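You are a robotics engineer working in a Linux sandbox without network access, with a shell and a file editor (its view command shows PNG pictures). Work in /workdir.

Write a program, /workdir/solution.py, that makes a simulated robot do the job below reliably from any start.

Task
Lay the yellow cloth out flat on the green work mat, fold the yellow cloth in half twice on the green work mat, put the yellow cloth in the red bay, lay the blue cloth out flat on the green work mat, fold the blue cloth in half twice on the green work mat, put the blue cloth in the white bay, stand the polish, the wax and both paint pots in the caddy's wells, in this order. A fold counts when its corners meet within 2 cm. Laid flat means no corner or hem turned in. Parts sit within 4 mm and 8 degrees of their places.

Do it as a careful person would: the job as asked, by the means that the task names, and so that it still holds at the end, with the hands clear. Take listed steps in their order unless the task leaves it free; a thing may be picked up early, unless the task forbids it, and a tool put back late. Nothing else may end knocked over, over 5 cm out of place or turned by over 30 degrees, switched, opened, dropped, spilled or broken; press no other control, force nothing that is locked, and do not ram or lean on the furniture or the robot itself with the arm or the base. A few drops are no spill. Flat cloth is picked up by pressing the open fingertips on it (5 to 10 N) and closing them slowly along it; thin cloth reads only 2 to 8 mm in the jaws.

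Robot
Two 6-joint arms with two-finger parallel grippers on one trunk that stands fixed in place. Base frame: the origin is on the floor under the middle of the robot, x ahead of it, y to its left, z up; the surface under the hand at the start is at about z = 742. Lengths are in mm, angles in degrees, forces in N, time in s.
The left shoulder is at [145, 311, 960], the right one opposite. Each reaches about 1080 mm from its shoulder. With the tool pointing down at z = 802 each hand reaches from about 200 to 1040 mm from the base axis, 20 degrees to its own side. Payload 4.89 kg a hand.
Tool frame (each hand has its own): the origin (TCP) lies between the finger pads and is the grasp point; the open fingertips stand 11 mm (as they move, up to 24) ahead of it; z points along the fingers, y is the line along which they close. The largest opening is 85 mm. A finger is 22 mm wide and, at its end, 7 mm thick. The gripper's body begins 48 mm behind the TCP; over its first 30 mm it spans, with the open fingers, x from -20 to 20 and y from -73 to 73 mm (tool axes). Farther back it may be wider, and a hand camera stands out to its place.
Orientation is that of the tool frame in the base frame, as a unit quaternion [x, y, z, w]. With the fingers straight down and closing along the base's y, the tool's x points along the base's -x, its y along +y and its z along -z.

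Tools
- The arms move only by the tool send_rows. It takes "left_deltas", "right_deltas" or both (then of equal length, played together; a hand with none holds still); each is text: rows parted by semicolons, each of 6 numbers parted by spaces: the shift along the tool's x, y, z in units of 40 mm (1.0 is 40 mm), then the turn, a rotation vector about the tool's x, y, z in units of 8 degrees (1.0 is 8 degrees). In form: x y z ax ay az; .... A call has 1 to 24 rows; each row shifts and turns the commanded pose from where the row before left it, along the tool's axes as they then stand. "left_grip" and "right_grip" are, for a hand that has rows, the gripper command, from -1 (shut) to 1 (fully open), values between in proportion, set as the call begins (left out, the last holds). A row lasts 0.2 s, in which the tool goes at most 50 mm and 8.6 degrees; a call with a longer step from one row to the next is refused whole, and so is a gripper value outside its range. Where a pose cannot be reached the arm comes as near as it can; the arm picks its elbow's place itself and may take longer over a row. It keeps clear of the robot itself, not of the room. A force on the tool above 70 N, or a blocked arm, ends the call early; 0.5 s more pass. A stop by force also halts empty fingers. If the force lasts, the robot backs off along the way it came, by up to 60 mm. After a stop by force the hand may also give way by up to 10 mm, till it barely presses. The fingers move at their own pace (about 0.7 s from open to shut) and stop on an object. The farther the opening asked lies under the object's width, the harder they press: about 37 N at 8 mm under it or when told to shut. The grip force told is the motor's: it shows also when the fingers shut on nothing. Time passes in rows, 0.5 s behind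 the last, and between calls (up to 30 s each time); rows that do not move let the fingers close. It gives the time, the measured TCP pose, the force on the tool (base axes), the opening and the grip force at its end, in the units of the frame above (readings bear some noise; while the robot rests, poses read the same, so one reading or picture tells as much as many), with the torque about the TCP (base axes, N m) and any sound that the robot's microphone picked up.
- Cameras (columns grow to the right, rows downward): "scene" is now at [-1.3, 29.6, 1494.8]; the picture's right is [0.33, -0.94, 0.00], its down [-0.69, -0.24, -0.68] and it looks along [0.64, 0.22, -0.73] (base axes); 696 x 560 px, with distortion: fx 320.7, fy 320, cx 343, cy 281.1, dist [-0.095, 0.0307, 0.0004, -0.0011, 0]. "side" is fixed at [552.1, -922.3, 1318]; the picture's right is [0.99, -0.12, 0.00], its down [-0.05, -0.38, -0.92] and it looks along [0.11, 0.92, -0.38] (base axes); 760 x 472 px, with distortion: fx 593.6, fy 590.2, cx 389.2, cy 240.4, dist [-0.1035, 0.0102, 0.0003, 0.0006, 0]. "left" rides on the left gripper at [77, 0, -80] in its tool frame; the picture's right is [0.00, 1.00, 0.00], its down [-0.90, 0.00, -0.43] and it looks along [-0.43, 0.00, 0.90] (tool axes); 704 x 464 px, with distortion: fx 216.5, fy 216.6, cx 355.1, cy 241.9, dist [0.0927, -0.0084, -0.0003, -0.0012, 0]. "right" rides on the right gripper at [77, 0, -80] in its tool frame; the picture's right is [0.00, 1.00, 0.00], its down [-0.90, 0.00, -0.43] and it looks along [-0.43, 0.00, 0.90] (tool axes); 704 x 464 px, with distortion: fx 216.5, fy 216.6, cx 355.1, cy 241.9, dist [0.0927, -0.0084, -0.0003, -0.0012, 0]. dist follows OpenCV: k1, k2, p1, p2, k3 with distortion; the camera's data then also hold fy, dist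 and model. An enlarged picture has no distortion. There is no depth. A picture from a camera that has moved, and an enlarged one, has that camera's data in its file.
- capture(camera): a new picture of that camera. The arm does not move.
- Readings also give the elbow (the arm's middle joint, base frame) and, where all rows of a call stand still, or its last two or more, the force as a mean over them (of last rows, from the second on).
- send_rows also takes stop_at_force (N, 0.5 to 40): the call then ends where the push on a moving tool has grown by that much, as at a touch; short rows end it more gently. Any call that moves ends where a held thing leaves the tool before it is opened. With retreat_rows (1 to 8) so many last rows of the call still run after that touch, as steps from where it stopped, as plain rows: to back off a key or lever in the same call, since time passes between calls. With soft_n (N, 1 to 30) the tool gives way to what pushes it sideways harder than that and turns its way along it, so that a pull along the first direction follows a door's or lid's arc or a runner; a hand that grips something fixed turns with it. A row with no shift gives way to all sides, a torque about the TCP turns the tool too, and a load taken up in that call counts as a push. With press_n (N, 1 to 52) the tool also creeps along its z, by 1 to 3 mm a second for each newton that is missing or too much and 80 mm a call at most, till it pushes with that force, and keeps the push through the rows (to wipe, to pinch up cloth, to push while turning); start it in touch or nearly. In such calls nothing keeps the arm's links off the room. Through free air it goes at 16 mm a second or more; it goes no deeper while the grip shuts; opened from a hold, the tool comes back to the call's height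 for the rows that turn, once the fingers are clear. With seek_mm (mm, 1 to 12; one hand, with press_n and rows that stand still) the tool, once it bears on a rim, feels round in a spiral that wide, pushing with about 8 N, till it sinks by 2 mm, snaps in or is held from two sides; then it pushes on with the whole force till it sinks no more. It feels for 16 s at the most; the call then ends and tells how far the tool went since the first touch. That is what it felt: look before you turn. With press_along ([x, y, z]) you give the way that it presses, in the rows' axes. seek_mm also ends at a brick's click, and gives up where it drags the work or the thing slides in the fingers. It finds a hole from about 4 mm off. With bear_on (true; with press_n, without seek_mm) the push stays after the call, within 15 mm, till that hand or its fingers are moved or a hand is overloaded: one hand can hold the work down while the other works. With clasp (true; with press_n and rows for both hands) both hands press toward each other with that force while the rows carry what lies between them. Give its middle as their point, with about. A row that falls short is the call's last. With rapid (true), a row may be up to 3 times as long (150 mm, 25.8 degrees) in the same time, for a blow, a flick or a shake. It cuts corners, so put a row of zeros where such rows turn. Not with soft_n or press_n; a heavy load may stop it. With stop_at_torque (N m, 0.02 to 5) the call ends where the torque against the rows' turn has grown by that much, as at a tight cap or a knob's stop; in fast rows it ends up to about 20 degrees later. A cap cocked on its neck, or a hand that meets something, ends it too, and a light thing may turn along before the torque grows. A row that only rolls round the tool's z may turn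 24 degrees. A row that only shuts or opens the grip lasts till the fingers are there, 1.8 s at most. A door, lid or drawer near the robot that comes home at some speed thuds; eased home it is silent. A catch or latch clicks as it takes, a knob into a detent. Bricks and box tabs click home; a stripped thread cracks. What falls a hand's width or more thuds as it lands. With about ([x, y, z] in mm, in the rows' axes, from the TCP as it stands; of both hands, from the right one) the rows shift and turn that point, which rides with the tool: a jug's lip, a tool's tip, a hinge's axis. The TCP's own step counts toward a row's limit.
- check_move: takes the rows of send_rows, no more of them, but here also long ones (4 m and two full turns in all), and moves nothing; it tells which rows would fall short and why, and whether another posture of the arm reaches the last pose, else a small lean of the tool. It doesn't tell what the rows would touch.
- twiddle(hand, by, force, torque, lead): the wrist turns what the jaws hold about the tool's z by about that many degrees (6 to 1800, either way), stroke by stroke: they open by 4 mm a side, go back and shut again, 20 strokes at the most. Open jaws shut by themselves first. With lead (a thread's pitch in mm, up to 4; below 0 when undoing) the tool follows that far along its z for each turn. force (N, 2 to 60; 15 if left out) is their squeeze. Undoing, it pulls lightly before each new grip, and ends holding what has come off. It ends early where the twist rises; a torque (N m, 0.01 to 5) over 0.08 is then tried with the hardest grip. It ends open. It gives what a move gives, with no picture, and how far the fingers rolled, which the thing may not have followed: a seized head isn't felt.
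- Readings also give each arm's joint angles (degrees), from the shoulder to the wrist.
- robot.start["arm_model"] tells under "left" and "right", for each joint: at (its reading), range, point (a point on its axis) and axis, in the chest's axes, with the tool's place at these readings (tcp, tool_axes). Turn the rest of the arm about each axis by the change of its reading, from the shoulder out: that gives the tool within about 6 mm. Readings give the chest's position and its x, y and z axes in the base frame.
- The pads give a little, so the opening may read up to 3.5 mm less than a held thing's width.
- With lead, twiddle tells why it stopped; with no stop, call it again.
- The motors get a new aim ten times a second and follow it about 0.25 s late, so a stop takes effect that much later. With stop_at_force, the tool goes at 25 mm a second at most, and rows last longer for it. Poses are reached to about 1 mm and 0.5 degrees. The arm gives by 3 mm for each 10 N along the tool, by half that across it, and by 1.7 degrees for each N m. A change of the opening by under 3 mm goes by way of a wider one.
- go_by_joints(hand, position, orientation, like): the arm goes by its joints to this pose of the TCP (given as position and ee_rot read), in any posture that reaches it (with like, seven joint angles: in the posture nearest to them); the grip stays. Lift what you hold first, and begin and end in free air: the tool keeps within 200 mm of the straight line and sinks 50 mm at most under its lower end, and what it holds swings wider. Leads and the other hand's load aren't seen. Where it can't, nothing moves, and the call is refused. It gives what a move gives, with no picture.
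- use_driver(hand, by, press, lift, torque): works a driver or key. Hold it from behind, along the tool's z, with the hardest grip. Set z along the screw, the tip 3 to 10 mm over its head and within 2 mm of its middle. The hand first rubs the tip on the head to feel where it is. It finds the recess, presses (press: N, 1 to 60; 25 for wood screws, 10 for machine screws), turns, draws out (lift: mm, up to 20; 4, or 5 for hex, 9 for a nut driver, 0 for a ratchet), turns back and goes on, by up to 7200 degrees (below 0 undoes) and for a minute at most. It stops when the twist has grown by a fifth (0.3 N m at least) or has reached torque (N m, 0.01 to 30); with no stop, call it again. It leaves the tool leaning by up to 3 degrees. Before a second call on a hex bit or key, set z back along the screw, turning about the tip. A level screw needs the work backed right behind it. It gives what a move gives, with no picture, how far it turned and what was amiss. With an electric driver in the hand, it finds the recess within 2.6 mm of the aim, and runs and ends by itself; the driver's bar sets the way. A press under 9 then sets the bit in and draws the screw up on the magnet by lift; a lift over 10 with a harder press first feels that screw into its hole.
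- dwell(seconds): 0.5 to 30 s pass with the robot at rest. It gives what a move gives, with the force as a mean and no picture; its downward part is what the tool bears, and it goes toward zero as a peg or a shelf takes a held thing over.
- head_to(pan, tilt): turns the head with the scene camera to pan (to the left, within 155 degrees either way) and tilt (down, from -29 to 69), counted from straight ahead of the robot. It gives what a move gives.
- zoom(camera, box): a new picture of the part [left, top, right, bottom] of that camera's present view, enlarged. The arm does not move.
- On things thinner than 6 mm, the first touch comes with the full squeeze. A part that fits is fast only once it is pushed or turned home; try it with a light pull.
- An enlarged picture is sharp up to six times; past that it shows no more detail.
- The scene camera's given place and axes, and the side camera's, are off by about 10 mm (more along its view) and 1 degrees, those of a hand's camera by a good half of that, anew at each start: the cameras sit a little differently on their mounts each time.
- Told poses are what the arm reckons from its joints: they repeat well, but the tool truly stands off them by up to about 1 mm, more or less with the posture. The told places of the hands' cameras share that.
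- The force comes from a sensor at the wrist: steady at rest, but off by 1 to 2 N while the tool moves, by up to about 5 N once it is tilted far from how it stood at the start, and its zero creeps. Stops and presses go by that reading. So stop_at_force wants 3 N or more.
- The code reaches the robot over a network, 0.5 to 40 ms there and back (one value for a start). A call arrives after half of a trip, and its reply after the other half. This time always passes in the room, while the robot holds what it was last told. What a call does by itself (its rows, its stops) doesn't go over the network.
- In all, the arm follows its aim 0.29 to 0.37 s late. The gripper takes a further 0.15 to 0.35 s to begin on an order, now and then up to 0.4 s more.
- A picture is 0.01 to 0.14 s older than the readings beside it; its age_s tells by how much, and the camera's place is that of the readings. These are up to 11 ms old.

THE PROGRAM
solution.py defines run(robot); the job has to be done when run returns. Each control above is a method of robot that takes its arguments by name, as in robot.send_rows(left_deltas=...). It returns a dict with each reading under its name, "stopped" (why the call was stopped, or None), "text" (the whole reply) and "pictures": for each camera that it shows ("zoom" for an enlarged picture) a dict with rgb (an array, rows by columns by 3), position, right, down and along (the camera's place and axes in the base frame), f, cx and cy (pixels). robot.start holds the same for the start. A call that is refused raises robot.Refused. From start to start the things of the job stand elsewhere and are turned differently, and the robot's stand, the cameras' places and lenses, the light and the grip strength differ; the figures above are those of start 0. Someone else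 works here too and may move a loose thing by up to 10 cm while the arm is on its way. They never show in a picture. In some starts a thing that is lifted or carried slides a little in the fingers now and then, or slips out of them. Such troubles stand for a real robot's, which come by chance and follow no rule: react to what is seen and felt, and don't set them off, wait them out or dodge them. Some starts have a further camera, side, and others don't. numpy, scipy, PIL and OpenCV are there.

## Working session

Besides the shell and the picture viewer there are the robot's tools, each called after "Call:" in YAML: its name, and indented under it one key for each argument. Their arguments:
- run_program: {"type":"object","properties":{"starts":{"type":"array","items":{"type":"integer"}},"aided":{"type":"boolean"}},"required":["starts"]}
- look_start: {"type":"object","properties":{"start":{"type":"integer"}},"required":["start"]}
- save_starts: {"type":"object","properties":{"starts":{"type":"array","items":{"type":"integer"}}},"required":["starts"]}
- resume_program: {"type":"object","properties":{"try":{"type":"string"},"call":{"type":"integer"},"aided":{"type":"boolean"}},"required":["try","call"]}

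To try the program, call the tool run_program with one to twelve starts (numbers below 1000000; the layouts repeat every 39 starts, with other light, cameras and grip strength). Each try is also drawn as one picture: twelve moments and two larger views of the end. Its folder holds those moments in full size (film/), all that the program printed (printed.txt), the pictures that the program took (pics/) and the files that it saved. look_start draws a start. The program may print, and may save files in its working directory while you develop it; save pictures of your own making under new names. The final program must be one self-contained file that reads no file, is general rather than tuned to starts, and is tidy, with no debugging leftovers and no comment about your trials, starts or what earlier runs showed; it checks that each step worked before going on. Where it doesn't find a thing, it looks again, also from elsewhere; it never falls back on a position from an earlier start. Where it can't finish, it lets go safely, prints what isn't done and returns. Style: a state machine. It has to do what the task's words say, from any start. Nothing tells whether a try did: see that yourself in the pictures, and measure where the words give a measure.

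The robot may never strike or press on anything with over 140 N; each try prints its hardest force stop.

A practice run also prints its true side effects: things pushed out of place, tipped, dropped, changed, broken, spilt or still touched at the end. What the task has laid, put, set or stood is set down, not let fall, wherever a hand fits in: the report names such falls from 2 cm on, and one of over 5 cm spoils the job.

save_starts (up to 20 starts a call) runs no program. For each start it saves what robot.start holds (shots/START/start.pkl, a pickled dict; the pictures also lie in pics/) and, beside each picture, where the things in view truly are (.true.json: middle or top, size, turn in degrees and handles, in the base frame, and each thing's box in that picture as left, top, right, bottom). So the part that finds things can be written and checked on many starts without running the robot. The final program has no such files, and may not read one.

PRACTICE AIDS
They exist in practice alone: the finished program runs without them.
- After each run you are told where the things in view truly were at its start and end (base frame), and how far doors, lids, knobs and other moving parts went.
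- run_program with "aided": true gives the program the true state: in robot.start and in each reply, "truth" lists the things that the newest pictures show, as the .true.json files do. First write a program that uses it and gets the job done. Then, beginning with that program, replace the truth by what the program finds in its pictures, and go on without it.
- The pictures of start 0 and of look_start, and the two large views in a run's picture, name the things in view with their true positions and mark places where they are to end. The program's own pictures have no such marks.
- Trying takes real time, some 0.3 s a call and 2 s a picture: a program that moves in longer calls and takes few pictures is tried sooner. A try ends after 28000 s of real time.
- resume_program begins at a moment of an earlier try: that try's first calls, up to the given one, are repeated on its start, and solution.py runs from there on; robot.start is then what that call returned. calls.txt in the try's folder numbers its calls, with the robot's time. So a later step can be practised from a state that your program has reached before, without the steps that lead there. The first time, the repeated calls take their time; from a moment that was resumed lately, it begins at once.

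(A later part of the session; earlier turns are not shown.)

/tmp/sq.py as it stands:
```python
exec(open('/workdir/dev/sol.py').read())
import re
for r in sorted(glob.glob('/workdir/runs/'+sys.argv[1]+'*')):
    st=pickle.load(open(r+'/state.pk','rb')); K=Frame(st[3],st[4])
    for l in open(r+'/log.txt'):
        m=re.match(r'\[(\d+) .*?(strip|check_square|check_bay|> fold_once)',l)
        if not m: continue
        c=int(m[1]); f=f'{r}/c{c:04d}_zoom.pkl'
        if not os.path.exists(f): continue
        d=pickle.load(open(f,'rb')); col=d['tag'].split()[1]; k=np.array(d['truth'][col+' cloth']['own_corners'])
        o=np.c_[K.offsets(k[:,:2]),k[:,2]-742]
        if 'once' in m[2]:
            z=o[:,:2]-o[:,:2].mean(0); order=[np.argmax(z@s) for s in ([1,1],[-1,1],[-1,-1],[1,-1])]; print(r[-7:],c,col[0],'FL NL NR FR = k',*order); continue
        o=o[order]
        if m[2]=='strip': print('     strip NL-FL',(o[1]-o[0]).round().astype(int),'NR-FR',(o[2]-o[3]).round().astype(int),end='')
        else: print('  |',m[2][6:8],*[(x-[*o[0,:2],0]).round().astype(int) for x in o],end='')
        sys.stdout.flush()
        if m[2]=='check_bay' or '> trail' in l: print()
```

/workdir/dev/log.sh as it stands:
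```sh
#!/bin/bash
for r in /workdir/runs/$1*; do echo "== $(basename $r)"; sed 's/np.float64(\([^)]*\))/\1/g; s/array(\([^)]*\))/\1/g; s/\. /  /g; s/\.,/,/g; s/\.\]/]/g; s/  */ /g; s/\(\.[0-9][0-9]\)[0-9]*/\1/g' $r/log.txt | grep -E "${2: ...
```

```bash
cd /workdir; dev/log.sh 086 'inspect|SETBACK|strip|check_|END|CADDY' 125
```

```text
== 086_start39
[58 89s] Y inspect > trail 0.23 T 0.23 
[75 129s] Y inspect > spread 0.41 T 0.39 
[95 166s] Y inspect > spread 0.42 T 0.39 
[106 190s] SETBACK spread stopped in row 5 (left hand): the held thing left the tool; the commanded pose is now the ([716, 37
[113 201s] Y inspect > spread 0.44 T 0.42 
[131 240s] Y inspect > spread 0.53 T 0.49 
[150 281s] Y inspect > spread 0.43 T 0.42 
[167 320s] Y inspect > spread 0.72 T 0.67 
[185 358s] Y inspect > spread 0.92 [246 255 249 254] [ 7 2 1 23] u9.6 T 0.88 [ 5 2 3 25]
[202 396s] Y inspect > to_brink 1.01 [245 258 245 258] [ 3 3 3 12] u3.3 T 0.97 [ 1 2 3 14]
[214 422s] Y inspect > to_brink 1.00 [236 260 252 262] [ 2 3 4 26] u3.1 T 0.95 [ 2 1 4 29]
[226 444s] Y inspect > turn_out 1.01 [238 257 252 258] [ 3 2 4 24] u2.9 T 0.96 [ 2 1 4 26]
[239 472s] Y inspect > to_home 0.93 [258 233 245 249] [5 3 9 2] u3.3 T 0.89 [ 3 4 11 3]
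[248 491s] Y inspect > stretch 0.93 [256 236 250 244] [ 5 3 10 2] u2.7 T 0.89 [ 2 3 13 3]
[260 514s] Y inspect > fold_once 1.01 [260 250 255 252] [4 3 6 2] u2.3 T 0.97 [1 2 8 2]
[283 554s] strip [ 80 66 83 314 -46 312] [247 128] [0 5 0] T [8 9] [ 83 64 25 76 311 7 81 309 1 79 62 17]
[296 588s] Y check_square > put_away 0.26 [134 124 137 129] [ 1 3 6 11] u3.1 T 0.25 12
[309 617s] Y check_bay > check_bay 0.25 [128 121 127 128] [3 1 3 3] u3.3 T 0.25 9
[311 621s] B inspect > trail 0.33 T 0.32 
[327 657s] B inspect > spread 0.41 T 0.4 
[346 696s] B inspect > spread 0.41 T 0.39 
[367 740s] B inspect > smooth 0.79 T 0.75 
== 086_start42
[59 85s] Y inspect > trail 0.31 T 0.3 
[73 120s] Y inspect > spread 0.34 T 0.33 
[94 165s] Y inspect > spread 0.78 T 0.74 
[113 205s] Y inspect > smooth 0.91 [226 247 225 259] [0 4 3 0] u3.0 T 0.86 [ 6 5 3 10]
[124 226s] Y inspect > fold_once 1.02 [255 247 253 257] [3 3 2 3] u2.8 T 0.97 [2 3 3 2]
[146 265s] strip [ 83 63 82 313 -43 315] [250 125] [2 2 2] T [5 9] [ 81 313 1 79 65 22 82 61 24 81 305 5]
[159 292s] Y check_square > put_away 0.26 [136 131 127 126] [2 6 2 2] u3.2 T 0.26 13
[175 325s] Y check_bay > check_bay 0.25 [125 134 131 122] [5 4 8 1] u3.5 T 0.26 23
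[177 329s] B inspect > trail 0.27 T 0.25 
[194 369s] B inspect > spread 0.30 T 0.3 
[215 414s] B inspect > spread 0.61 T 0.58 
[232 452s] B inspect > smooth 0.91 [238 250 223 258] [5 1 0 0] u2.8 T 0.85 [8 2 5 7]
[242 472s] B inspect > fold_once 1.01 [252 251 251 259] [3 2 1 6] u2.7 T 0.97 [3 3 6 4]
[266 508s] strip [ 80 61 82 311 -46 311] [250 129] [2 6 1] T [ 7 19] [ 78 55 21 78 62 19 77 310 1 77 298 16]
[279 536s] B check_square > put_away 0.27 [132 136 130 124] [1 3 7 5] u3.6 T 0.27 18
[293 565s] B check_bay > check_bay 0.26 [119 137 134 123] [ 1 2 11 1] u3.7 T 0.26 27
[355 677s] END []
== 086_start43
[60 90s] Y inspect > trail 0.33 T 0.33 
[75 128s] Y inspect > spread 0.48 T 0.47 
[92 166s] Y inspect > spread 0.83 T 0.78 
[108 203s] Y inspect > smooth 0.91 [222 242 225 259] [0 0 1 0] u2.9 T 0.86 [7 2 8 9]
[118 223s] Y inspect > fold_once 1.03 [254 247 255 260] [3 2 2 5] u2.6 T 0.96 [4 2 7 5]
[141 264s] strip [ 77 70 81 314 -45 315] [244 126] [0 2 2] T [ 6 28] [ 82 313 1 75 63 21 79 67 24 59 306 15]
[154 292s] Y check_square > put_away 0.26 [133 129 128 126] [2 2 3 2] u3.1 T 0.26 17
[169 324s] Y check_bay > check_bay 0.23 [128 87 123 130] [2 3 4 3] u25.1 T 0.23 24
[171 325s] Y inspect > check_bay 0.24 T 0.23 
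[173 327s] Y check_bay > check_bay 0.23 [128 84 123 130] [1 3 2 3] u24.3 T 0.23 24
[175 329s] Y inspect > check_bay 0.24 T 0.23 
[177 330s] Y check_bay > check_bay 0.23 [124 105 123 130] [ 1 11 4 3] u24.4 T 0.23 24
[179 332s] Y inspect > check_bay 0.24 T 0.23 
[181 334s] Y check_bay > check_bay 0.23 [128 84 123 129] [1 3 3 3] u22.8 T 0.23 24
[183 335s] Y inspect > check_bay 0.24 T 0.23 
[185 337s] Y check_bay > check_bay 0.23 [126 90 123 131] [2 4 4 3] u22.2 T 0.23 24
[187 339s] Y inspect > check_bay 0.24 T 0.23 
[189 340s] Y check_bay > check_bay 0.23 [127 87 123 130] [2 3 4 3] u24.1 T 0.23 24
[191 342s] Y inspect > check_bay 0.24 T 0.23 
[193 344s] Y check_bay > check_bay 0.23 [128 87 123 130] [2 4 4 3] u23.9 T 0.23 24
[195 345s] Y inspect > check_bay 0.24 T 0.23 
[197 347s] Y check_bay > check_bay 0.23 [127 85 123 130] [2 2 3 3] u24.1 T 0.23 24
[199 349s] Y inspect > check_bay 0.24 T 0.23 
[201 350s] Y check_bay > check_bay 0.23 [124 97 123 130] [2 5 4 3] u24.7 T 0.23 24
[203 352s] Y inspect > check_bay 0.24 T 0.23 
[205 354s] Y check_bay > check_bay 0.23 [127 87 123 130] [2 3 2 3] u23.9 T 0.23 24
[207 355s] Y inspect > check_bay 0.24 T 0.23 
[209 357s] Y check_bay > check_bay 0.23 [126 91 123 130] [1 4 4 3] u23.3 T 0.23 24
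[211 359s] Y inspect > check_bay 0.24 T 0.23 
[213 360s] Y check_bay > check_bay 0.23 [127 87 123 129] [1 3 3 3] u22.3 T 0.23 24
[215 362s] Y inspect > check_bay 0.24 T 0.23 
[217 364s] Y check_bay > check_bay 0.23 [126 89 123 130] [2 3 3 3] u22.6 T 0.23 24
[219 366s] Y inspect > check_bay 0.24 T 0.23 
[221 367s] Y check_bay > check_bay 0.23 [128 86 123 130] [1 3 3 3] u20.6 T 0.23 24
[223 369s] Y inspect > check_bay 0.24 T 0.23 
[225 370s] Y check_bay > check_bay 0.23 [127 85 123 130] [2 2 4 4] u23.3 T 0.23 24
[227 372s] Y inspect > check_bay 0.24 T 0.23 
[229 374s] Y check_bay > check_bay 0.23 [127 89 123 130] [1 4 4 3] u22.4 T 0.23 24
[231 376s] Y inspect > check_bay 0.24 T 0.23 
[233 377s] Y check_bay > check_bay 0.23 [126 91 123 129] [1 4 3 3] u22.9 T 0.23 24
[235 379s] Y inspect > check_bay 0.24 T 0.23 
[237 381s] Y check_bay > check_bay 0.23 [127 87 123 130] [2 3 4 3] u25.0 T 0.23 24
[239 382s] Y inspect > check_bay 0.24 T 0.23 
[241 384s] Y check_bay > check_bay 0.23 [126 88 123 129] [1 4 3 3] u23.5 T 0.23 24
[243 386s] Y inspect > check_bay 0.24 T 0.23 
[245 387s] Y check_bay > check_bay 0.23 [128 85 123 130] [2 3 3 3] u25.0 T 0.23 24
[247 389s] Y inspect > check_bay 0.24 T 0.23 
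[249 391s] Y check_bay > check_bay 0.23 [128 87 123 130] [2 3 4 3] u24.6 T 0.23 24
[251 392s] Y inspect > check_bay 0.24 T 0.23 
[253 394s] Y check_bay > check_bay 0.23 [126 90 123 130] [1 4 3 3] u22.4 T 0.23 24
[255 396s] Y inspect > check_bay 0.24 T 0.23 
[257 397s] Y check_bay > check_bay 0.23 [127 87 123 130] [2 3 3 3] u24.1 T 0.23 24
[259 399s] Y inspect > check_bay 0.24 T 0.23 
[261 401s] Y check_bay > check_bay 0.23 [125 97 123 130] [2 5 3 3] u24.9 T 0.23 24
[263 402s] Y inspect > check_bay 0.24 T 0.23 
[265 404s] Y check_bay > check_bay 0.23 [126 89 123 130] [2 4 3 3] u23.2 T 0.23 24
[267 406s] Y inspect > check_bay 0.24 T 0.23 
[269 407s] Y check_bay > check_bay 0.23 [128 81 123 130] [2 1 2 3] u21.1 T 0.23 24
[271 409s] Y inspect > check_bay 0.24 T 0.23 
[273 411s] Y check_bay > check_bay 0.23 [127 88 123 130] [1 4 2 3] u23.4 T 0.23 24
[275 412s] Y inspect > check_bay 0.24 T 0.23 
[277 414s] Y check_bay > check_bay 0.23 [126 90 123 130] [2 4 3 3] u23.5 T 0.23 24
[279 416s] Y inspect > check_bay 0.24 T 0.23 
[281 417s] Y check_bay > check_bay 0.23 [127 89 123 130] [1 4 3 3] u24.6 T 0.23 24
[283 419s] Y inspect > check_bay 0.24 T 0.23 
[285 421s] Y check_bay > check_bay 0.23 [126 94 123 130] [2 4 4 3] u22.8 T 0.23 24
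[287 422s] Y inspect > check_bay 0.24 T 0.23 
[289 424s] Y check_bay > check_bay 0.23 [127 89 123 130] [2 4 4 3] u22.1 T 0.23 24
[291 426s] Y inspect > check_bay 0.24 T 0.23 
[293 427s] Y check_bay > check_bay 0.23 [128 86 123 129] [1 3 3 3] u22.5 T 0.23 24
[295 429s] Y inspect > check_bay 0.24 T 0.23 
[297 430s] Y check_bay > check_bay 0.23 [125 96 123 130] [2 5 3 3] u24.4 T 0.23 24
[299 432s] Y inspect > check_bay 0.24 T 0.23 
[301 434s] Y check_bay > check_bay 0.23 [127 88 123 130] [2 3 3 3] u22.9 T 0.23 24
[303 435s] Y inspect > check_bay 0.24 T 0.23 
[305 437s] Y check_bay > check_bay 0.23 [127 87 123 130] [2 3 3 3] u24.3 T 0.23 24
[307 439s] Y inspect > check_bay 0.24 T 0.23 
[309 440s] Y check_bay > check_bay 0.23 [127 88 123 129] [1 4 2 3] u22.3 T 0.23 24
[311 442s] Y inspect > check_bay 0.24 T 0.23 
[313 444s] Y check_bay > check_bay 0.23 [129 83 123 130] [2 2 4 3] u23.8 T 0.23 24
[315 445s] Y inspect > check_bay 0.24 T 0.23 
[317 447s] Y check_bay > check_bay 0.23 [128 84 123 129] [1 2 3 3] u23.0 T 0.23 24
[319 449s] Y inspect > check_bay 0.24 T 0.23 
[321 450s] Y check_bay > check_bay 0.23 [128 85 123 130] [2 2 4 3] u24.1 T 0.23 24
[323 452s] Y inspect > check_bay 0.24 T 0.23 
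[325 454s] Y check_bay > check_bay 0.23 [126 91 123 130] [1 4 4 3] u23.2 T 0.23 24
[327 455s] Y inspect > check_bay 0.24 T 0.23 
[329 457s] Y check_bay > check_bay 0.23 [127 88 123 130] [1 4 3 3] u21.8 T 0.23 24
[331 459s] Y inspect > check_bay 0.24 T 0.23 
[333 460s] Y check_bay > check_bay 0.23 [127 88 122 131] [2 4 4 3] u22.4 T 0.23 24
[335 462s] Y inspect > check_bay 0.24 T 0.23 
[337 464s] Y check_bay > check_bay 0.23 [126 88 123 129] [1 4 3 3] u24.0 T 0.23 24
[339 465s] Y inspect > check_bay 0.24 T 0.23 
[341 467s] Y check_bay > check_bay 0.23 [127 88 123 130] [1 3 4 3] u24.5 T 0.23 24
[343 468s] Y inspect > check_bay 0.24 T 0.23 
[345 470s] Y check_bay > check_bay 0.23 [128 85 123 130] [2 2 4 3] u25.2 T 0.23 24
[347 472s] Y inspect > check_bay 0.24 T 0.23 
[349 474s] Y check_bay > check_bay 0.23 [127 88 123 130] [2 3 3 3] u22.8 T 0.23 24
[351 475s] Y inspect > check_bay 0.24 T 0.23 
[353 477s] Y check_bay > check_bay 0.23 [127 89 123 129] [1 3 3 3] u23.4 T 0.23 24
[355 478s] Y inspect > check_bay 0.24 T 0.23 
[357 480s] Y check_bay > check_bay 0.23 [128 84 123 129] [1 2 3 3] u23.3 T 0.23 24
[359 482s] Y inspect > check_bay 0.24 T 0.23 
[361 483s] Y check_bay > check_bay 0.23 [126 87 123 129] [1 3 3 3] u22.8 T 0.23 24
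[363 485s] Y inspect > check_bay 0.24 T 0.23 
[365 487s] Y check_bay > check_bay 0.23 [128 87 123 129] [1 3 4 3] u25.2 T 0.23 24
[367 488s] Y inspect > check_bay 0.24 T 0.23 
[369 490s] Y check_bay > check_bay 0.23 [124 100 123 130] [2 8 3 3] u24.7 T 0.23 24
[371 492s] Y inspect > check_bay 0.24 T 0.23 
[373 493s] Y check_bay > check_bay 0.23 [127 88 123 130] [2 3 4 3] u23.3 T 0.23 24
[375 495s] Y inspect > check_bay 0.24 T 0.23 
[377 497s] Y check_bay > check_bay 0.23 [127 90 123 131] [2 4 3 3] u21.7 T 0.23 24
[379 498s] Y inspect > check_bay 0.24 T 0.23 
[381 500s] Y check_bay > check_bay 0.23 [126 91 123 130] [1 4 2 3] u22.6 T 0.23 24
[383 502s] Y inspect > check_bay 0.24 T 0.23 
[385 503s] Y check_bay > check_bay 0.23 [128 87 123 130] [1 3 3 3] u22.8 T 0.23 24
[387 505s] Y inspect > check_bay 0.24 T 0.23 
[389 506s] Y check_bay > check_bay 0.23 [127 87 123 130] [2 3 3 3] u24.5 T 0.23 24
[391 508s] Y inspect > check_bay 0.24 T 0.23 
[393 510s] Y check_bay > check_bay 0.23 [127 88 123 129] [2 4 3 3] u24.4 T 0.23 24
[395 511s] Y inspect > check_bay 0.24 T 0.23 
[397 513s] Y check_bay > check_bay 0.23 [127 89 123 129] [1 4 3 3] u21.9 T 0.23 24
[399 515s] Y inspect > check_bay 0.24 T 0.23 
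[401 516s] Y check_bay > check_bay 0.23 [127 88 123 130] [2 3 4 3] u23.3 T 0.23 24
[403 518s] Y inspect > check_bay 0.24 T 0.23 
[405 520s] Y check_bay > check_bay 0.23 [126 91 123 131] [2 4 4 3] u22.2 T 0.23 24
[407 521s] Y inspect > check_bay 0.24 T 0.23 
[409 523s] Y check_bay > check_bay 0.23 [126 88 123 130] [2 3 3 3] u24.6 T 0.23 24
[411 524s] Y inspect > check_bay 0.24 T 0.23 
[413 526s] Y check_bay > check_bay 0.23 [126 90 123 130] [2 4 4 3] u23.0 T 0.23 24
[415 528s] Y inspect > check_bay 0.24 T 0.23 
[417 530s] Y check_bay > check_bay 0.23 [123 102 123 129] [1 9 4 3] u24.4 T 0.23 24
[419 531s] Y inspect > check_bay 0.24 T 0.23 
[421 533s] Y check_bay > check_bay 0.23 [127 88 123 130] [1 4 3 3] u24.6 T 0.23 24
[423 534s] Y inspect > check_bay 0.24 T 0.23 
[425 536s] Y check_bay > check_bay 0.23 [127 90 123 130] [2 4 3 3] u23.2 T 0.23 24
[427 538s] Y inspect > check_bay 0.24 T 0.23 
[429 539s] Y check_bay > check_bay 0.23 [127 86 123 129] [1 3 2 3] u23.0 T 0.23 24
[431 541s] Y inspect > check_bay 0.24 T 0.23 
[433 543s] Y check_bay > check_bay 0.23 [128 84 123 130] [2 3 3 3] u24.3 T 0.23 24
[435 544s] Y inspect > check_bay 0.24 T 0.23 
[437 546s] Y check_bay > check_bay 0.23 [127 86 123 130] [2 3 3 3] u24.7 T 0.23 24
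[439 548s] Y inspect > check_bay 0.24 T 0.23 
[441 549s] Y check_bay > check_bay 0.23 [127 85 123 130] [1 3 3 3] u24.4 T 0.23 24
[443 551s] Y inspect > check_bay 0.24 T 0.23 
[445 553s] Y check_bay > check_bay 0.23 [128 88 123 129] [1 4 3 3] u22.8 T 0.23 24
[447 554s] Y inspect > check_bay 0.24 T 0.23 
[449 556s] Y check_bay > check_bay 0.23 [126 89 123 129] [1 4 3 3] u24.3 T 0.23 24
[451 558s] Y inspect > check_bay 0.24 T 0.23 
[453 559s] Y check_bay > check_bay 0.23 [125 97 123 130] [2 6 3 3] u24.0 T 0.23 24
[455 561s] Y inspect > check_bay 0.24 T 0.23 
[457 562s] Y check_bay > check_bay 0.23 [127 88 123 130] [1 3 3 3] u20.9 T 0.23 24
[459 564s] Y inspect > check_bay 0.24 T 0.23 
[461 566s] Y check_bay > check_bay 0.23 [127 87 123 130] [2 3 3 3] u23.3 T 0.23 24
[463 568s] Y inspect > check_bay 0.24 T 0.23 
[465 569s] Y check_bay > check_bay 0.23 [123 103 123 130] [ 2 10 4 3] u23.9 T 0.23 24
[467 571s] Y inspect > check_bay 0.24 T 0.23 
[469 572s] Y check_bay > check_bay 0.23 [127 89 123 130] [1 4 3 3] u24.6 T 0.23 24
[471 574s] Y inspect > check_bay 0.24 T 0.23 
[473 576s] Y check_bay > check_bay 0.23 [127 89 123 130] [1 4 3 3] u23.5 T 0.23 24
[475 577s] Y inspect > check_bay 0.24 T 0.23 
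[477 579s] Y check_bay > check_bay 0.23 [126 91 123 130] [2 4 4 3] u22.2 T 0.23 24
[479 581s] Y inspect > check_bay 0.24 T 0.23 
[481 582s] Y check_bay > check_bay 0.23 [127 87 123 129] [1 3 2 3] u22.8 T 0.23 24
[483 584s] Y inspect > check_bay 0.24 T 0.23 
[485 586s] Y check_bay > check_bay 0.23 [128 85 123 129] [1 2 3 3] u22.8 T 0.23 24
[487 587s] Y inspect > check_bay 0.24 T 0.23 
[489 589s] Y check_bay > check_bay 0.23 [127 88 123 130] [1 3 4 3] u22.2 T 0.23 24
[491 590s] Y inspect > check_bay 0.24 T 0.23 
[493 592s] Y check_bay > check_bay 0.23 [127 86 123 129] [1 3 3 3] u23.4 T 0.23 24
[495 594s] Y inspect > check_bay 0.24 T 0.23 
[497 595s] Y check_bay > check_bay 0.23 [126 88 123 129] [1 4 3 3] u21.7 T 0.23 24
[499 597s] Y inspect > check_bay 0.24 T 0.23 
[501 599s] Y check_bay > check_bay 0.23 [127 86 123 130] [2 3 3 3] u24.3 T 0.23 24
[503 600s] Y inspect > check_bay 0.24 T 0.23 
[505 602s] Y check_bay > check_bay 0.23 [125 95 123 129] [1 5 4 3] u24.1 T 0.23 24
[507 604s] Y inspect > check_bay 0.24 T 0.23 
[509 605s] Y check_bay > check_bay 0.23 [127 90 123 130] [1 4 3 3] u23.1 T 0.23 24
[511 607s] Y inspect > check_bay 0.24 T 0.23 
[513 609s] Y check_bay > check_bay 0.23 [127 89 123 130] [1 4 3 3] u23.1 T 0.23 24
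[515 610s] Y inspect > check_bay 0.24 T 0.23 
[517 612s] Y check_bay > check_bay 0.23 [125 99 123 129] [1 6 4 3] u24.3 T 0.23 24
[519 614s] Y inspect > check_bay 0.24 T 0.23 
[521 615s] Y check_bay > check_bay 0.23 [128 84 123 130] [2 2 4 3] u22.4 T 0.23 24
[523 617s] Y inspect > check_bay 0.24 T 0.23 
[525 618s] Y check_bay > check_bay 0.23 [127 88 123 130] [2 4 3 3] u23.2 T 0.23 24
[527 620s] Y inspect > check_bay 0.24 T 0.23 
[529 622s] Y check_bay > check_bay 0.23 [124 100 122 129] [2 7 3 3] u23.7 T 0.23 24
[531 624s] Y inspect > check_bay 0.24 T 0.23 
[533 625s] Y check_bay > check_bay 0.23 [127 87 123 129] [1 3 4 3] u24.1 T 0.23 24
< truncated lines 234-374 >
...0], 85.2) ([ 400, -400, 201, 60, -0, -0],
[232 295s] SETBACK survey the pictures of the mat disagree ([521, 12, 199, -90, 0, -0], 85.2) ([ 400, -400, 201, 60, -0, -0],
[243 310s] SETBACK survey the pictures of the mat disagree ([523, 16, 198, -90, -0, -0], 85.2) ([ 400, -400, 201, 60, -0, -0]
[254 324s] SETBACK survey the pictures of the mat disagree ([523, 15, 198, -90, -0, -0], 85.2) ([ 400, -400, 201, 60, -0, -0]
[265 338s] SETBACK survey the pictures of the mat disagree ([522, 15, 199, -90, -0, -0], 85.2) ([ 400, -400, 201, 60, -0, -0]
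[276 352s] SETBACK survey the pictures of the mat disagree ([522, 15, 199, -90, -0, -0], 85.2) ([ 400, -400, 201, 60, -0, -0]
[287 366s] SETBACK survey the pictures of the mat disagree ([522, 14, 199, -90, -0, -0], 85.2) ([ 400, -400, 201, 60, -0, -0]
[298 380s] SETBACK survey the pictures of the mat disagree ([522, 14, 199, -90, -0, -0], 85.2) ([ 400, -400, 201, 60, -0, -0]
[309 394s] SETBACK survey the pictures of the mat disagree ([521, 14, 199, -90, -0, -0], 85.2) ([ 400, -400, 201, 60, -0, -0]
[320 409s] SETBACK survey the pictures of the mat disagree ([521, 14, 198, -90, -0, -0], 85.2) ([ 400, -400, 201, 60, -0, -0]
[331 423s] SETBACK survey the pictures of the mat disagree ([521, 13, 199, -90, 0, -0], 85.2) ([ 400, -400, 201, 60, -0, -0],
[342 437s] SETBACK survey the pictures of the mat disagree ([520, 13, 198, -90, -0, -0], 85.2) ([ 400, -400, 201, 60, -0, -0]
[342 437s] END ['the yellow cloth is not folded and in its bay', 'the blue cloth is not folded and in its bay', 'the polish i
== 086_start55
[62 91s] Y inspect > trail 0.21 T 0.21 
[75 122s] Y inspect > spread 0.37 T 0.36 
[92 161s] Y inspect > spread 0.65 T 0.61 
[110 197s] Y inspect > smooth 0.84 T 0.8 
[119 215s] Y inspect > stretch 0.93 [261 251 215 243] [2 8 3 0] u3.4 T 0.89 [ 2 9 3 25]
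[129 234s] Y inspect > stretch 0.93 [258 246 227 247] [1 9 0 8] u2.9 T 0.88 [ 1 10 4 33]
[139 254s] Y inspect > stretch 0.92 [258 244 225 248] [2 9 0 8] u3.0 T 0.87 [ 3 10 6 34]
[151 276s] Y inspect > spread 0.91 [258 242 224 248] [ 3 10 0 10] u3.4 T 0.86 [ 3 11 7 33]
[165 307s] Y inspect > smooth 0.97 [223 247 243 258] [1 0 4 3] u3.2 T 0.91 [1 1 5 3]
[177 329s] Y inspect > fold_once 1.03 [255 253 252 258] [1 4 3 4] u2.7 T 0.97 [2 2 5 3]
[200 365s] strip [123 56 124 312 -3 312] [255 127] [4 3 0] T [5 7] [122 313 1 120 61 25 123 61 29 124 307 3]
[213 398s] Y check_square > put_away 0.26 [134 125 123 130] [2 1 2 3] u3.0 T 0.25 14
[228 430s] Y check_bay > check_bay 0.25 [129 121 125 129] [5 0 4 2] u3.3 T 0.25 10
[230 434s] B inspect > trail 0.35 T 0.35 
[242 461s] B inspect > spread 0.42 T 0.41 
[267 504s] B inspect > spread 0.51 T 0.5 
[285 545s] B inspect > smooth 0.91 [252 244 208 254] [ 1 6 0 26] u9.5 T 0.86 [ 1 5 16 42]
[294 562s] B inspect > to_brink 0.98 [255 247 229 253] [ 1 2 0 28] u3.4 T 0.93 [ 1 2 5 49]
[304 584s] B inspect > turn_out 0.97 [240 251 239 253] [ 2 1 0 30] u2.6 T 0.93 [ 2 1 3 51]
[316 607s] B inspect > to_brink 0.89 [242 244 245 243] [ 2 7 0 26] u3.1 T 0.86 [11 5 4 34]
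[325 627s] B inspect > spread 0.90 [243 243 250 240] [ 6 0 35 2] u3.1 T 0.86 [ 4 4 56 7]
[341 656s] SETBACK spread the fingers missed the cloth ([372, 306, 25, -44, -0, 0], 30.0) ([504, 143, 2, 127, -0, -0], 1.6)
[347 666s] B inspect > to_brink 0.92 [246 239 234 256] [ 2 2 0 30] u2.7 T 0.89 [ 2 3 8 46]
[358 686s] B inspect > spread 0.92 [239 239 241 256] [ 2 1 0 34] u2.8 T 0.88 [ 3 1 6 54]
[366 701s] SETBACK spread stopped in row 1 (left hand): the force on the tool passed its limit at 70 N (the readings ([364, 3
[372 712s] B inspect > turn_out 0.94 [245 235 237 255] [ 2 0 0 31] u2.6 T 0.9 [ 2 4 6 49]
[384 737s] B inspect > to_home 0.96 [245 225 245 257] [3 0 7 2] u3.2 T 0.91 [ 6 16 5 1]
== 086_start59
[59 89s] Y inspect > trail 0.29 T 0.29 
[73 122s] Y inspect > spread 0.43 T 0.41 
[91 162s] Y inspect > spread 0.69 T 0.66 
[107 195s] Y inspect > smooth 0.89 [219 245 224 262] [ 0 0 13 0] u2.6 T 0.85 [ 5 6 23 10]
[119 218s] Y inspect > to_brink 1.02 [252 248 253 257] [ 2 1 12 3] u2.2 T 0.97 [ 3 7 23 5]
[131 245s] Y inspect > turn_out 1.00 [249 254 246 257] [ 2 0 13 4] u2.1 T 0.95 [ 3 4 19 4]
[141 267s] Y inspect > to_home 1.02 [250 250 247 261] [3 0 4 4] u2.3 T 0.96 [ 5 5 10 4]
[151 288s] Y inspect > fold_once 1.02 [248 250 254 258] [3 1 4 4] u2.4 T 0.97 [ 3 5 12 4]
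[175 330s] strip [ 75 63 98 307 -43 316] [245 141] [0 4 1] T [10 35] [ 96 305 1 73 61 27 79 67 33 64 306 16]
[188 358s] Y check_square > trail 0.28 [135 125 151 128] [5 3 3 9] u8.0 T 0.27 40
[202 394s] Y inspect > spread 0.71 T 0.66 
[220 433s] Y inspect > spread 0.50 T 0.47 
[239 474s] Y inspect > smooth 0.92 [233 250 239 228] [0 7 1 0] u2.8 T 0.87 [ 6 8 11 18]
[248 492s] Y inspect > stretch 1.01 [251 242 253 250] [0 8 2 3] u2.1 T 0.96 [ 3 9 17 6]
[261 514s] Y inspect > to_home 1.01 [252 244 250 257] [2 6 5 3] u2.1 T 0.96 [ 3 7 20 5]
[270 532s] Y inspect > to_brink 1.02 [251 251 251 256] [1 6 9 3] u2.2 T 0.96 [ 4 7 23 5]
[281 556s] Y inspect > to_home 1.02 [243 251 251 257] [2 6 6 3] u2.0 T 0.97 [ 5 7 15 4]
[291 578s] Y inspect > to_brink 1.03 [248 248 256 257] [ 1 5 10 4] u2.1 T 0.96 [ 4 5 24 6]
[302 601s] Y inspect > to_home 1.01 [240 252 252 257] [1 6 6 4] u2.1 T 0.97 [ 4 7 14 5]
[312 622s] Y inspect > to_brink 1.02 [249 248 256 256] [ 1 5 11 3] u2.1 T 0.96 [ 3 6 25 5]
[322 644s] Y inspect > spread 1.01 [237 252 252 256] [1 6 7 3] u2.2 T 0.96 [ 5 6 14 4]
[338 679s] Y inspect > smooth 0.96 [251 256 221 256] [ 9 6 16 0] u8.6 T 0.91 [ 7 7 30 23]
[349 701s] Y inspect > to_brink 1.03 [253 256 256 256] [ 4 6 13 2] u2.3 T 0.98 [ 4 7 25 1]
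[361 727s] Y inspect > to_home 1.02 [250 254 249 254] [4 7 8 1] u2.0 T 0.96 [ 4 9 17 1]
[372 751s] Y inspect > to_brink 1.02 [250 255 256 258] [ 6 6 14 3] u2.5 T 0.95 [ 5 6 27 2]
== 086_start65
[59 87s] Y inspect > trail 0.26 T 0.27 
[75 120s] Y inspect > spread 0.47 T 0.45 
[92 159s] Y inspect > spread 0.61 T 0.58 
[110 198s] Y inspect > spread 0.69 T 0.66 
[129 234s] Y inspect > smooth 0.92 [220 260 227 257] [0 6 3 0] u2.8 T 0.87 [5 4 2 2]
[142 259s] Y inspect > fold_once 1.03 [249 259 255 257] [3 5 3 3] u3.0 T 0.98 [3 3 2 3]
[165 299s] strip [124 58 123 314 -6 314] [256 129] [6 2 2] T [5 5] [125 312 1 123 313 5 124 63 28 120 66 26]
[178 328s] Y check_square > put_away 0.26 [132 128 127 126] [2 3 3 2] u3.6 T 0.26 9
[193 361s] Y check_bay > check_bay 0.26 [120 138 126 126] [2 2 4 1] u3.8 T 0.26 22
[195 365s] B inspect > trail 0.32 T 0.33 
[211 402s] B inspect > spread 0.42 T 0.41 
[230 441s] B inspect > spread 0.68 T 0.66 
[248 480s] B inspect > smooth 0.99 [249 245 250 248] [2 2 9 2] u3.0 T 0.95 [ 4 4 15 9]
[259 502s] B inspect > to_brink 1.00 [254 247 254 247] [ 3 1 10 2] u2.7 T 0.96 [ 4 3 17 8]
[271 527s] B inspect > turn_out 0.99 [245 250 250 247] [ 1 2 2 10] u2.5 T 0.96 [ 7 2 5 15]
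[285 555s] B inspect > to_home 1.01 [255 249 249 252] [4 2 3 1] u2.6 T 0.97 [3 5 7 7]
[297 579s] B inspect > fold_once 1.01 [252 249 253 251] [4 1 4 2] u2.8 T 0.97 [5 3 6 7]
[321 621s] strip [119 59 123 312 -6 313] [253 129] [7 3 1] T [15 18] [122 312 4 120 67 21 117 55 12 118 298 15]
[334 649s] B check_square > put_away 0.26 [131 125 126 124] [2 5 3 4] u3.6 T 0.26 19
[350 681s] B check_bay > check_bay 0.25 [124 120 116 129] [7 2 2 0] u12.3 T 0.25 26
[352 682s] B inspect > check_bay 0.26 T 0.25 
[354 684s] B check_bay > check_bay 0.25 [124 120 116 128] [6 2 2 0] u13.0 T 0.25 26
[356 686s] B inspect > check_bay 0.26 T 0.25 
[358 687s] B check_bay > check_bay 0.25 [123 119 116 128] [7 2 2 0] u13.0 T 0.25 26
[360 689s] B inspect > check_bay 0.26 T 0.25 
[362 691s] B check_bay > check_bay 0.25 [124 119 116 128] [6 2 2 0] u13.0 T 0.25 26
[364 692s] B inspect > check_bay 0.26 T 0.25 
[366 694s] B check_bay > check_bay 0.25 [124 120 116 128] [7 2 2 0] u12.7 T 0.25 26
[368 696s] B inspect > check_bay 0.26 T 0.25 
[370 697s] B check_bay > check_bay 0.25 [124 120 117 127] [6 2 2 1] u13.0 T 0.25 26
[372 699s] B inspect > check_bay 0.26 T 0.25 
[374 700s] B check_bay > check_bay 0.25 [124 120 116 129] [7 2 2 0] u13.2 T 0.25 26
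[376 702s] B inspect > check_bay 0.26 T 0.25 
[378 704s] B check_bay > check_bay 0.25 [124 119 116 128] [6 2 2 0] u13.0 T 0.25 26
[380 705s] B inspect > check_bay 0.26 T 0.25 
[382 707s] B check_bay > check_bay 0.25 [124 119 116 129] [7 2 2 0] u13.5 T 0.25 26
[384 709s] B inspect > check_bay 0.26 T 0.25 
[386 710s] B check_bay > check_bay 0.25 [124 120 116 130] [8 2 2 0] u13.4 T 0.25 26
[388 712s] B inspect > check_bay 0.25 T 0.25 
[390 714s] B check_bay > check_bay 0.25 [123 119 116 127] [6 2 2 0] u12.1 T 0.25 26
[392 715s] B inspect > check_bay 0.26 T 0.25 
[394 717s] B check_bay > check_bay 0.25 [124 120 116 128] [7 2 2 0] u13.4 T 0.25 26
[396 718s] B inspect > check_bay 0.26 T 0.25 
[398 720s] B check_bay > check_bay 0.25 [124 120 116 129] [7 2 3 0] u13.6 T 0.25 26
[400 722s] B inspect > check_bay 0.26 T 0.25 
[402 724s] B check_bay > check_bay 0.25 [125 119 116 128] [6 3 2 0] u12.3 T 0.25 26
[404 725s] B inspect > check_bay 0.26 T 0.25 
[406 727s] B check_bay > check_bay 0.25 [124 121 116 130] [8 3 2 0] u13.4 T 0.25 26
[408 728s] B inspect > check_bay 0.26 T 0.25 
[410 730s] B check_bay > check_bay 0.25 [124 120 116 128] [7 2 3 0] u12.4 T 0.25 26
[412 732s] B inspect > check_bay 0.26 T 0.25 
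[414 733s] B check_bay > check_bay 0.25 [124 120 116 129] [7 2 2 0] u12.7 T 0.25 26
[416 735s] B inspect > check_bay 0.26 T 0.25 
[418 737s] B check_bay > check_bay 0.25 [124 120 116 128] [6 2 2 0] u12.9 T 0.25 26
[420 738s] B inspect > check_bay 0.26 T 0.25 
[422 740s] B check_bay > check_bay 0.25 [124 119 116 128] [6 2 2 0] u12.6 T 0.25 26
[424 742s] B inspect > check_bay 0.26 T 0.25 
[426 743s] B check_bay > check_bay 0.25 [124 120 116 128] [6 2 2 0] u12.2 T 0.25 26
[428 745s] B inspect > check_bay 0.26 T 0.25 
[430 746s] B check_bay > check_bay 0.25 [124 119 116 128] [7 2 1 0] u12.2 T 0.25 26
[432 748s] B inspect > check_bay 0.26 T 0.25 
[434 750s] B check_bay > check_bay 0.25 [124 120 116 128] [7 2 3 0] u12.7 T 0.25 26
[436 751s] B inspect > check_bay 0.26 T 0.25 
== 086_start67
[61 84s] Y inspect > trail 0.35 T 0.35 
[74 120s] Y inspect > spread 0.42 T 0.41 
[96 166s] Y inspect > spread 0.46 T 0.44 
[113 200s] Y inspect > smooth 0.89 [222 227 240 256] [ 3 0 2 10] u7.7 T 0.84 [ 1 13 10 9]
[123 220s] Y inspect > stretch 0.93 [252 224 245 250] [3 0 3 5] u3.3 T 0.89 [0 2 7 4]
[134 240s] Y inspect > stretch 0.94 [252 237 245 252] [3 1 9 6] u3.3 T 0.89 [ 1 2 10 5]
[145 259s] Y inspect > stretch 0.93 [251 235 244 252] [ 2 0 12 6] u3.2 T 0.88 [ 0 2 15 5]
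[155 277s] Y inspect > spread 0.91 [250 222 245 249] [3 0 1 6] u3.4 T 0.87 [1 4 6 5]
[171 311s] Y inspect > smooth 0.97 [230 249 251 245] [9 0 2 6] u4.1 T 0.92 [8 3 9 4]
[181 331s] Y inspect > fold_once 1.03 [251 250 255 255] [2 0 2 5] u3.2 T 0.97 [2 2 5 6]
[204 370s] strip [122 65 126 312 -3 314] [247 129] [2 3 2] T [14 19] [122 312 12 120 304 1 118 63 8 119 65 27]
[217 397s] Y check_square > put_away 0.27 [130 131 132 127] [1 4 5 2] u3.0 T 0.27 12
[241 444s] Y check_bay > check_bay 0.29 [126 153 150 124] [ 2 7 25 2] u9.6 T 0.29 47
[254 476s] Y inspect > spread 0.36 T 0.35 
[272 514s] Y inspect > smooth 0.91 [224 247 234 247] [5 0 0 3] u3.4 T 0.85 [3 4 3 4]
[282 534s] Y inspect > fold_once 1.02 [253 255 254 243] [3 3 1 3] u3.1 T 0.98 [1 2 2 4]
[305 569s] strip [121 62 124 310 -4 311] [248 128] [2 3 2] T [7 8] [121 310 1 118 64 17 121 58 18 123 304 6]
[318 597s] Y check_square > put_away 0.26 [131 128 127 127] [2 3 3 1] u3.1 T 0.26 9
[334 630s] Y check_bay > check_bay 0.25 [124 128 121 125] [0 1 3 0] u3.0 T 0.26 7
[336 634s] B inspect > trail 0.36 T 0.35 
[350 672s] B inspect > spread 0.41 T 0.4 
[357 692s] SETBACK spread the blue cloth is not in the fingers ([428, 373, 280, -90, 1, 0], 0.0) ([429, 176, 279, 90, 2, -0],
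[366 706s] B inspect > spread 0.23 T 0.22 
[382 747s] B inspect > spread 0.33 T 0.31 
== 086_start73
[60 89s] Y inspect > trail 0.31 T 0.31 
[74 123s] Y inspect > spread 0.38 T 0.37 
[90 160s] Y inspect > spread 0.55 T 0.52 
[107 199s] Y inspect > smooth 0.85 [213 241 232 253] [4 9 5 0] u5.2 T 0.81 [ 2 17 8 9]
[118 220s] Y inspect > to_brink 1.00 [251 243 256 256] [ 3 10 5 2] u3.1 T 0.94 [ 6 18 7 4]
[131 250s] Y inspect > to_brink 0.96 [257 243 247 242] [2 2 9 8] u3.2 T 0.9 [ 1 6 19 9]
[142 274s] Y inspect > to_home 0.96 [247 245 232 255] [1 2 4 7] u2.9 T 0.91 [ 2 6 11 7]
[153 297s] Y inspect > stretch 0.98 [259 232 243 254] [3 3 5 6] u2.8 T 0.92 [ 3 7 14 6]
[163 316s] Y inspect > to_brink 1.03 [258 251 251 256] [ 2 2 10 4] u2.4 T 0.97 [ 2 5 22 4]
[174 339s] Y inspect > turn_out 1.02 [254 252 251 254] [ 2 2 11 3] u2.3 T 0.98 [ 2 7 20 3]
[183 360s] Y inspect > to_home 0.95 [257 242 240 253] [3 7 8 2] u2.8 T 0.9 [ 3 12 17 4]
[194 382s] Y inspect > stretch 0.95 [253 240 247 249] [3 6 8 2] u2.9 T 0.89 [ 3 10 18 6]
[205 404s] Y inspect > fold_once 1.00 [259 245 251 255] [2 3 4 3] u2.4 T 0.95 [ 1 6 13 3]
[228 444s] strip [ 79 64 83 312 -44 310] [248 127] [1 3 2] T [18 24] [ 81 311 2 78 63 20 80 71 36 71 299 20]
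[241 472s] Y check_square > put_away 0.27 [132 127 137 131] [2 2 3 8] u2.5 T 0.26 22
[256 503s] Y check_bay > check_bay 0.25 [123 124 130 127] [2 1 2 3] u2.9 T 0.25 15
[258 507s] B inspect > trail 0.32 T 0.31 
[271 540s] B inspect > spread 0.51 T 0.5 
[291 582s] B inspect > spread 0.78 T 0.75 
[308 620s] B inspect > spread 0.59 T 0.56 
[327 660s] B inspect > spread 0.74 T 0.71 
[344 698s] B inspect > spread 0.72 T 0.69 
[361 738s] B inspect > spread 0.65 T 0.61 
== 086_start76
[50 79s] SETBACK clear_mat the fingers missed the paint pot ([694, 413, 22, -0, 16, 0], 15.1) ([ 400, -400, 200, 60, -0, 0], 
[54 84s] SETBACK clear_mat the paint pot is no longer where it was ([693, 413, 122, -0, 0, 0], 85.2) ([ 400, -400, 200, 60, -
[77 120s] Y inspect > trail 0.28 T 0.28 
[91 156s] Y inspect > spread 0.42 T 0.4 
[109 192s] Y inspect > spread 0.68 T 0.65 
[126 231s] Y inspect > smooth 0.99 [236 245 252 263] [8 2 2 2] u4.5 T 0.93 [8 2 3 4]
[134 249s] Y inspect > fold_once 1.01 [246 246 257 258] [3 2 4 3] u3.0 T 0.95 [3 2 5 3]
[157 291s] strip [ 74 67 83 315 -48 314] [248 130] [4 3 2] T [ 8 19] [ 81 314 7 80 309 1 72 62 22 75 76 34]
[171 327s] Y check_square > put_away 0.27 [133 130 131 129] [2 2 4 4] u3.0 T 0.26 8
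[187 361s] Y check_bay > check_bay 0.26 [125 123 129 129] [1 1 4 3] u3.4 T 0.27 7
[189 364s] B inspect > trail 0.37 T 0.37 
[209 418s] B inspect > spread 0.41 T 0.39 
[225 455s] B inspect > smooth 0.85 T 0.81 
[235 476s] B inspect > stretch 0.90 [253 248 207 226] [3 3 1 0] u11.7 T 0.86 [ 3 3 4 22]
[245 497s] B inspect > stretch 0.99 [239 241 251 252] [2 1 1 6] u3.1 T 0.95 [2 2 6 6]
[255 516s] B inspect > fold_once 1.04 [251 251 258 256] [3 3 3 4] u2.8 T 0.98 [4 4 2 4]
[278 557s] strip [ 76 66 82 309 -45 317] [244 128] [2 4 1] T [5 7] [ 76 64 26 82 305 1 80 310 1 75 63 19]
[292 593s] B check_square > put_away 0.26 [136 120 128 128] [3 1 4 1] u3.0 T 0.26 6
[305 623s] B check_bay > check_bay 0.27 [131 139 117 131] [3 3 5 1] u4.5 T 0.27 30
```

```bash
cd /workdir; sed -i 's/| cut -c1-${3:-220}; done/| cut -c1-${3:-220} | head -${4:-45}; done/' dev/log.sh; dev/log.sh 086_start48 'inspect|SETBACK|strip|check_|END|CADDY' 110;  dev/log.sh 086_start51 'SETBACK|strip|check_|END|CADDY' 100; sed -i "s/^    for l in open(r+'\/log.txt'):/    for l in [l for l in open(r+'\/log.txt')][:(10**6 if '43' not in r else 45)]:/" /tmp/sq.py; sed -i "s/^    st=pickle/    if not os.path.exists(r+'\/state.pk'): continue\n    st=pickle/" /tmp/sq.py; python3 /tmp/sq.py 086 2>&1 | grep strip | sed 's/  */ /g; s/\[ /[/g'
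```

```text
== 086_start48
[60 83s] Y inspect > trail 0.21 T 0.21 
[73 120s] Y inspect > spread 0.33 T 0.32 
[91 154s] Y inspect > spread 0.70 T 0.67 
[112 195s] Y inspect > smooth 0.93 [243 247 252 247] [0 7 6 3] u6.8 T 0.89 [2 4 5 6]
[122 214s] Y inspect > stretch 1.00 [246 256 253 248] [0 4 3 2] u3.4 T 0.94 [1 3 5 4]
[135 237s] Y inspect > fold_once 1.02 [250 259 253 252] [1 4 2 3] u3.1 T 0.97 [1 3 7 7]
[156 273s] strip [ 80 65 78 316 -48 319] [251 125] [5 2 3] T [ 9 21] [ 74 64 22 79 68 28 81 313 1 60 310 1]
[170 308s] Y check_square > put_away 0.26 [131 134 126 125] [2 4 8 0] u3.4 T 0.26 20
[192 349s] Y check_bay > check_bay 0.27 [129 143 120 132] [ 6 10 3 2] u7.6 T 0.28 34
[204 380s] Y inspect > spread 0.44 T 0.43 
[221 417s] Y inspect > spread 0.40 T 0.39 
[244 462s] Y inspect > spread 0.51 T 0.48 
[261 494s] Y inspect > spread 0.78 T 0.75 
[279 531s] Y inspect > smooth 0.88 [231 223 234 251] [3 2 0 3] u3.2 T 0.82 [ 5 6 13 5]
[289 551s] Y inspect > stretch 0.97 [256 203 257 252] [3 2 2 3] u5.5 T 0.92 [ 4 2 20 6]
[299 569s] Y inspect > stretch 0.96 [255 217 251 246] [2 4 0 3] u4.2 T 0.91 [ 3 1 13 6]
[309 587s] Y inspect > stretch 0.93 [247 220 256 247] [3 2 0 2] u2.8 T 0.89 [ 5 2 17 5]
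[318 604s] Y inspect > spread 0.94 [248 215 252 248] [2 4 0 2] u3.0 T 0.9 [ 4 3 13 4]
[331 630s] Y inspect > spread 0.89 [222 221 250 250] [0 3 1 6] u8.2 T 0.85 [ 5 3 19 9]
[347 660s] Y inspect > smooth 0.92 [229 244 237 254] [ 1 1 15 3] u2.9 T 0.88 [ 3 3 26 6]
[359 682s] Y inspect > stretch 1.00 [255 235 253 254] [1 3 5 3] u3.1 T 0.95 [ 3 3 17 6]
[369 700s] Y inspect > to_brink 1.01 [253 251 254 256] [ 2 2 20 2] u2.7 T 0.96 [ 4 3 30 5]
[381 725s] Y inspect > turn_out 1.01 [248 252 252 257] [ 2 4 22 3] u2.8 T 0.96 [ 3 2 33 5]
[393 749s] Y inspect > to_home 1.03 [255 254 255 258] [2 4 5 2] u2.7 T 0.98 [1 1 8 3]
== 086_start51
[142 264s] strip [121 59 124 313 -1 315] [254 125] [1 5 1] T [2 9] [123 62 26 124 310 1 122 310 1 11
[155 292s] Y check_square > put_away 0.26 [135 129 130 128] [1 4 2 3] u3.2 T 0.26 13
[170 325s] Y check_bay > check_bay 0.26 [129 128 127 127] [3 3 1 3] u3.3 T 0.26 11
[264 517s] strip [124 65 122 312 -3 317] [246 126] [3 3 2] T [ 9 10] [118 316 3 123 309 2 120 64 18 
[277 545s] B check_square > put_away 0.26 [133 129 126 128] [2 3 2 2] u3.0 T 0.26 10
[290 574s] B check_bay > check_bay 0.26 [123 128 129 129] [0 4 4 3] u3.2 T 0.26 8
[351 688s] END []
 strip NL-FL [5 -2 -6] NR-FR [-4 -2 -8] | sq [0 0 6] [4 -3 1] [5 5 10] [2 3 6] | ba [0 0 11] [4 0 5] [1 0 14] [2 -2 11]
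 strip NL-FL [0 8 -4] NR-FR [-3 4 -2] | sq [0 0 2] [1 7 1] [1 4 5] [0 13 3] | ba [0 0 6] [1 5 5] [7 -13 9] [-2 8 7]
 strip NL-FL [0 12 -15] NR-FR [0 7 -2] | sq [0 0 1] [-3 9 1] [3 7 3] [0 18 2] | ba [0 0 5] [-3 8 5] [10 -14 8] [-2 10 9]
 strip NL-FL [23 7 -14] NR-FR [-4 -4 -3] | sq [0 0 6] [16 2 1] [13 0 9] [11 3 7] | ba [0 0 21] [14 3 24] [19 -12 12] [5 1 24]
 strip NL-FL [-21 -3 0] NR-FR [-5 -4 -6] | sq [0 0 1] [-20 0 1] [-4 -5 5] [-8 2 5] | ba [0 0 5] [-15 -1 5] [2 -30 7] [-12 0 11]
 strip NL-FL [-2 0 0] NR-FR [-6 2 -6] | sq [0 0 2] [-2 0 1] [-3 1 12] [4 5 2] | ba [0 0 5] [-1 1 5] [-2 -1 15] [3 3 6]
 strip NL-FL [5 -7 -1] NR-FR [-2 -4 -9] | sq [0 0 1] [4 -6 1] [4 -5 9] [4 -6 5] | ba [0 0 5] [1 -3 5] [3 -5 10] [2 -4 7]
 strip NL-FL [-2 6 -2] NR-FR [-3 0 -4] | sq [0 0 2] [-3 5 1] [-4 8 4] [-8 11 2] | ba [0 0 6] [-2 2 5] [-6 5 8] [-8 6 5]
 strip NL-FL [32 -1 -15] NR-FR [-6 -6 -6] | sq [0 0 7] [27 -6 1] [34 -9 5] [39 -10 3]
 strip NL-FL [2 -1 -4] NR-FR [-4 3 -2] | sq [0 0 2] [2 0 1] [0 -8 4] [0 -1 3] | ba [0 0 6] [3 0 5] [4 -22 7] [-3 -1 8]
 strip NL-FL [4 14 -11] NR-FR [3 12 9] | sq [0 0 7] [1 10 2] [2 -3 7] [-8 9 17] | ba [0 0 22] [-4 7 29] [5 -8 12] [-14 -5 29]
 strip NL-FL [-2 -8 -11] NR-FR [-1 -2 -19] | sq [0 0 12] [-1 -5 1] [5 -9 10] [3 -5 9] | ba [0 0 15] [1 -4 5] [26 -38 7] [2 -3 14]
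 strip NL-FL [-2 6 -5] NR-FR [-3 6 -1] | sq [0 0 4] [-1 5 1] [-3 -1 8] [-4 6 6] | ba [0 0 6] [0 0 5] [-4 -1 10] [-5 3 8]
 strip NL-FL [10 12 -18] NR-FR [-2 -8 -16] | sq [0 0 11] [8 9 1] [11 4 22] [7 5 16] | ba [0 0 15] [2 5 5] [1 3 20] [-1 4 17]
 strip NL-FL [-1 -5 -6] NR-FR [-3 -14 -12] | sq [0 0 2] [0 -5 1] [0 -3 4] [-2 -8 3] | ba [0 0 6] [-1 -3 5] [3 -5 9] [-1 -5 7]
 strip NL-FL [-2 5 0] NR-FR [-1 -1 -7] | sq [0 0 1] [-3 3 1] [-2 1 7] [-3 1 2] | ba [0 0 5] [-1 1 5] [4 -28 12] [-7 -1 7]
```

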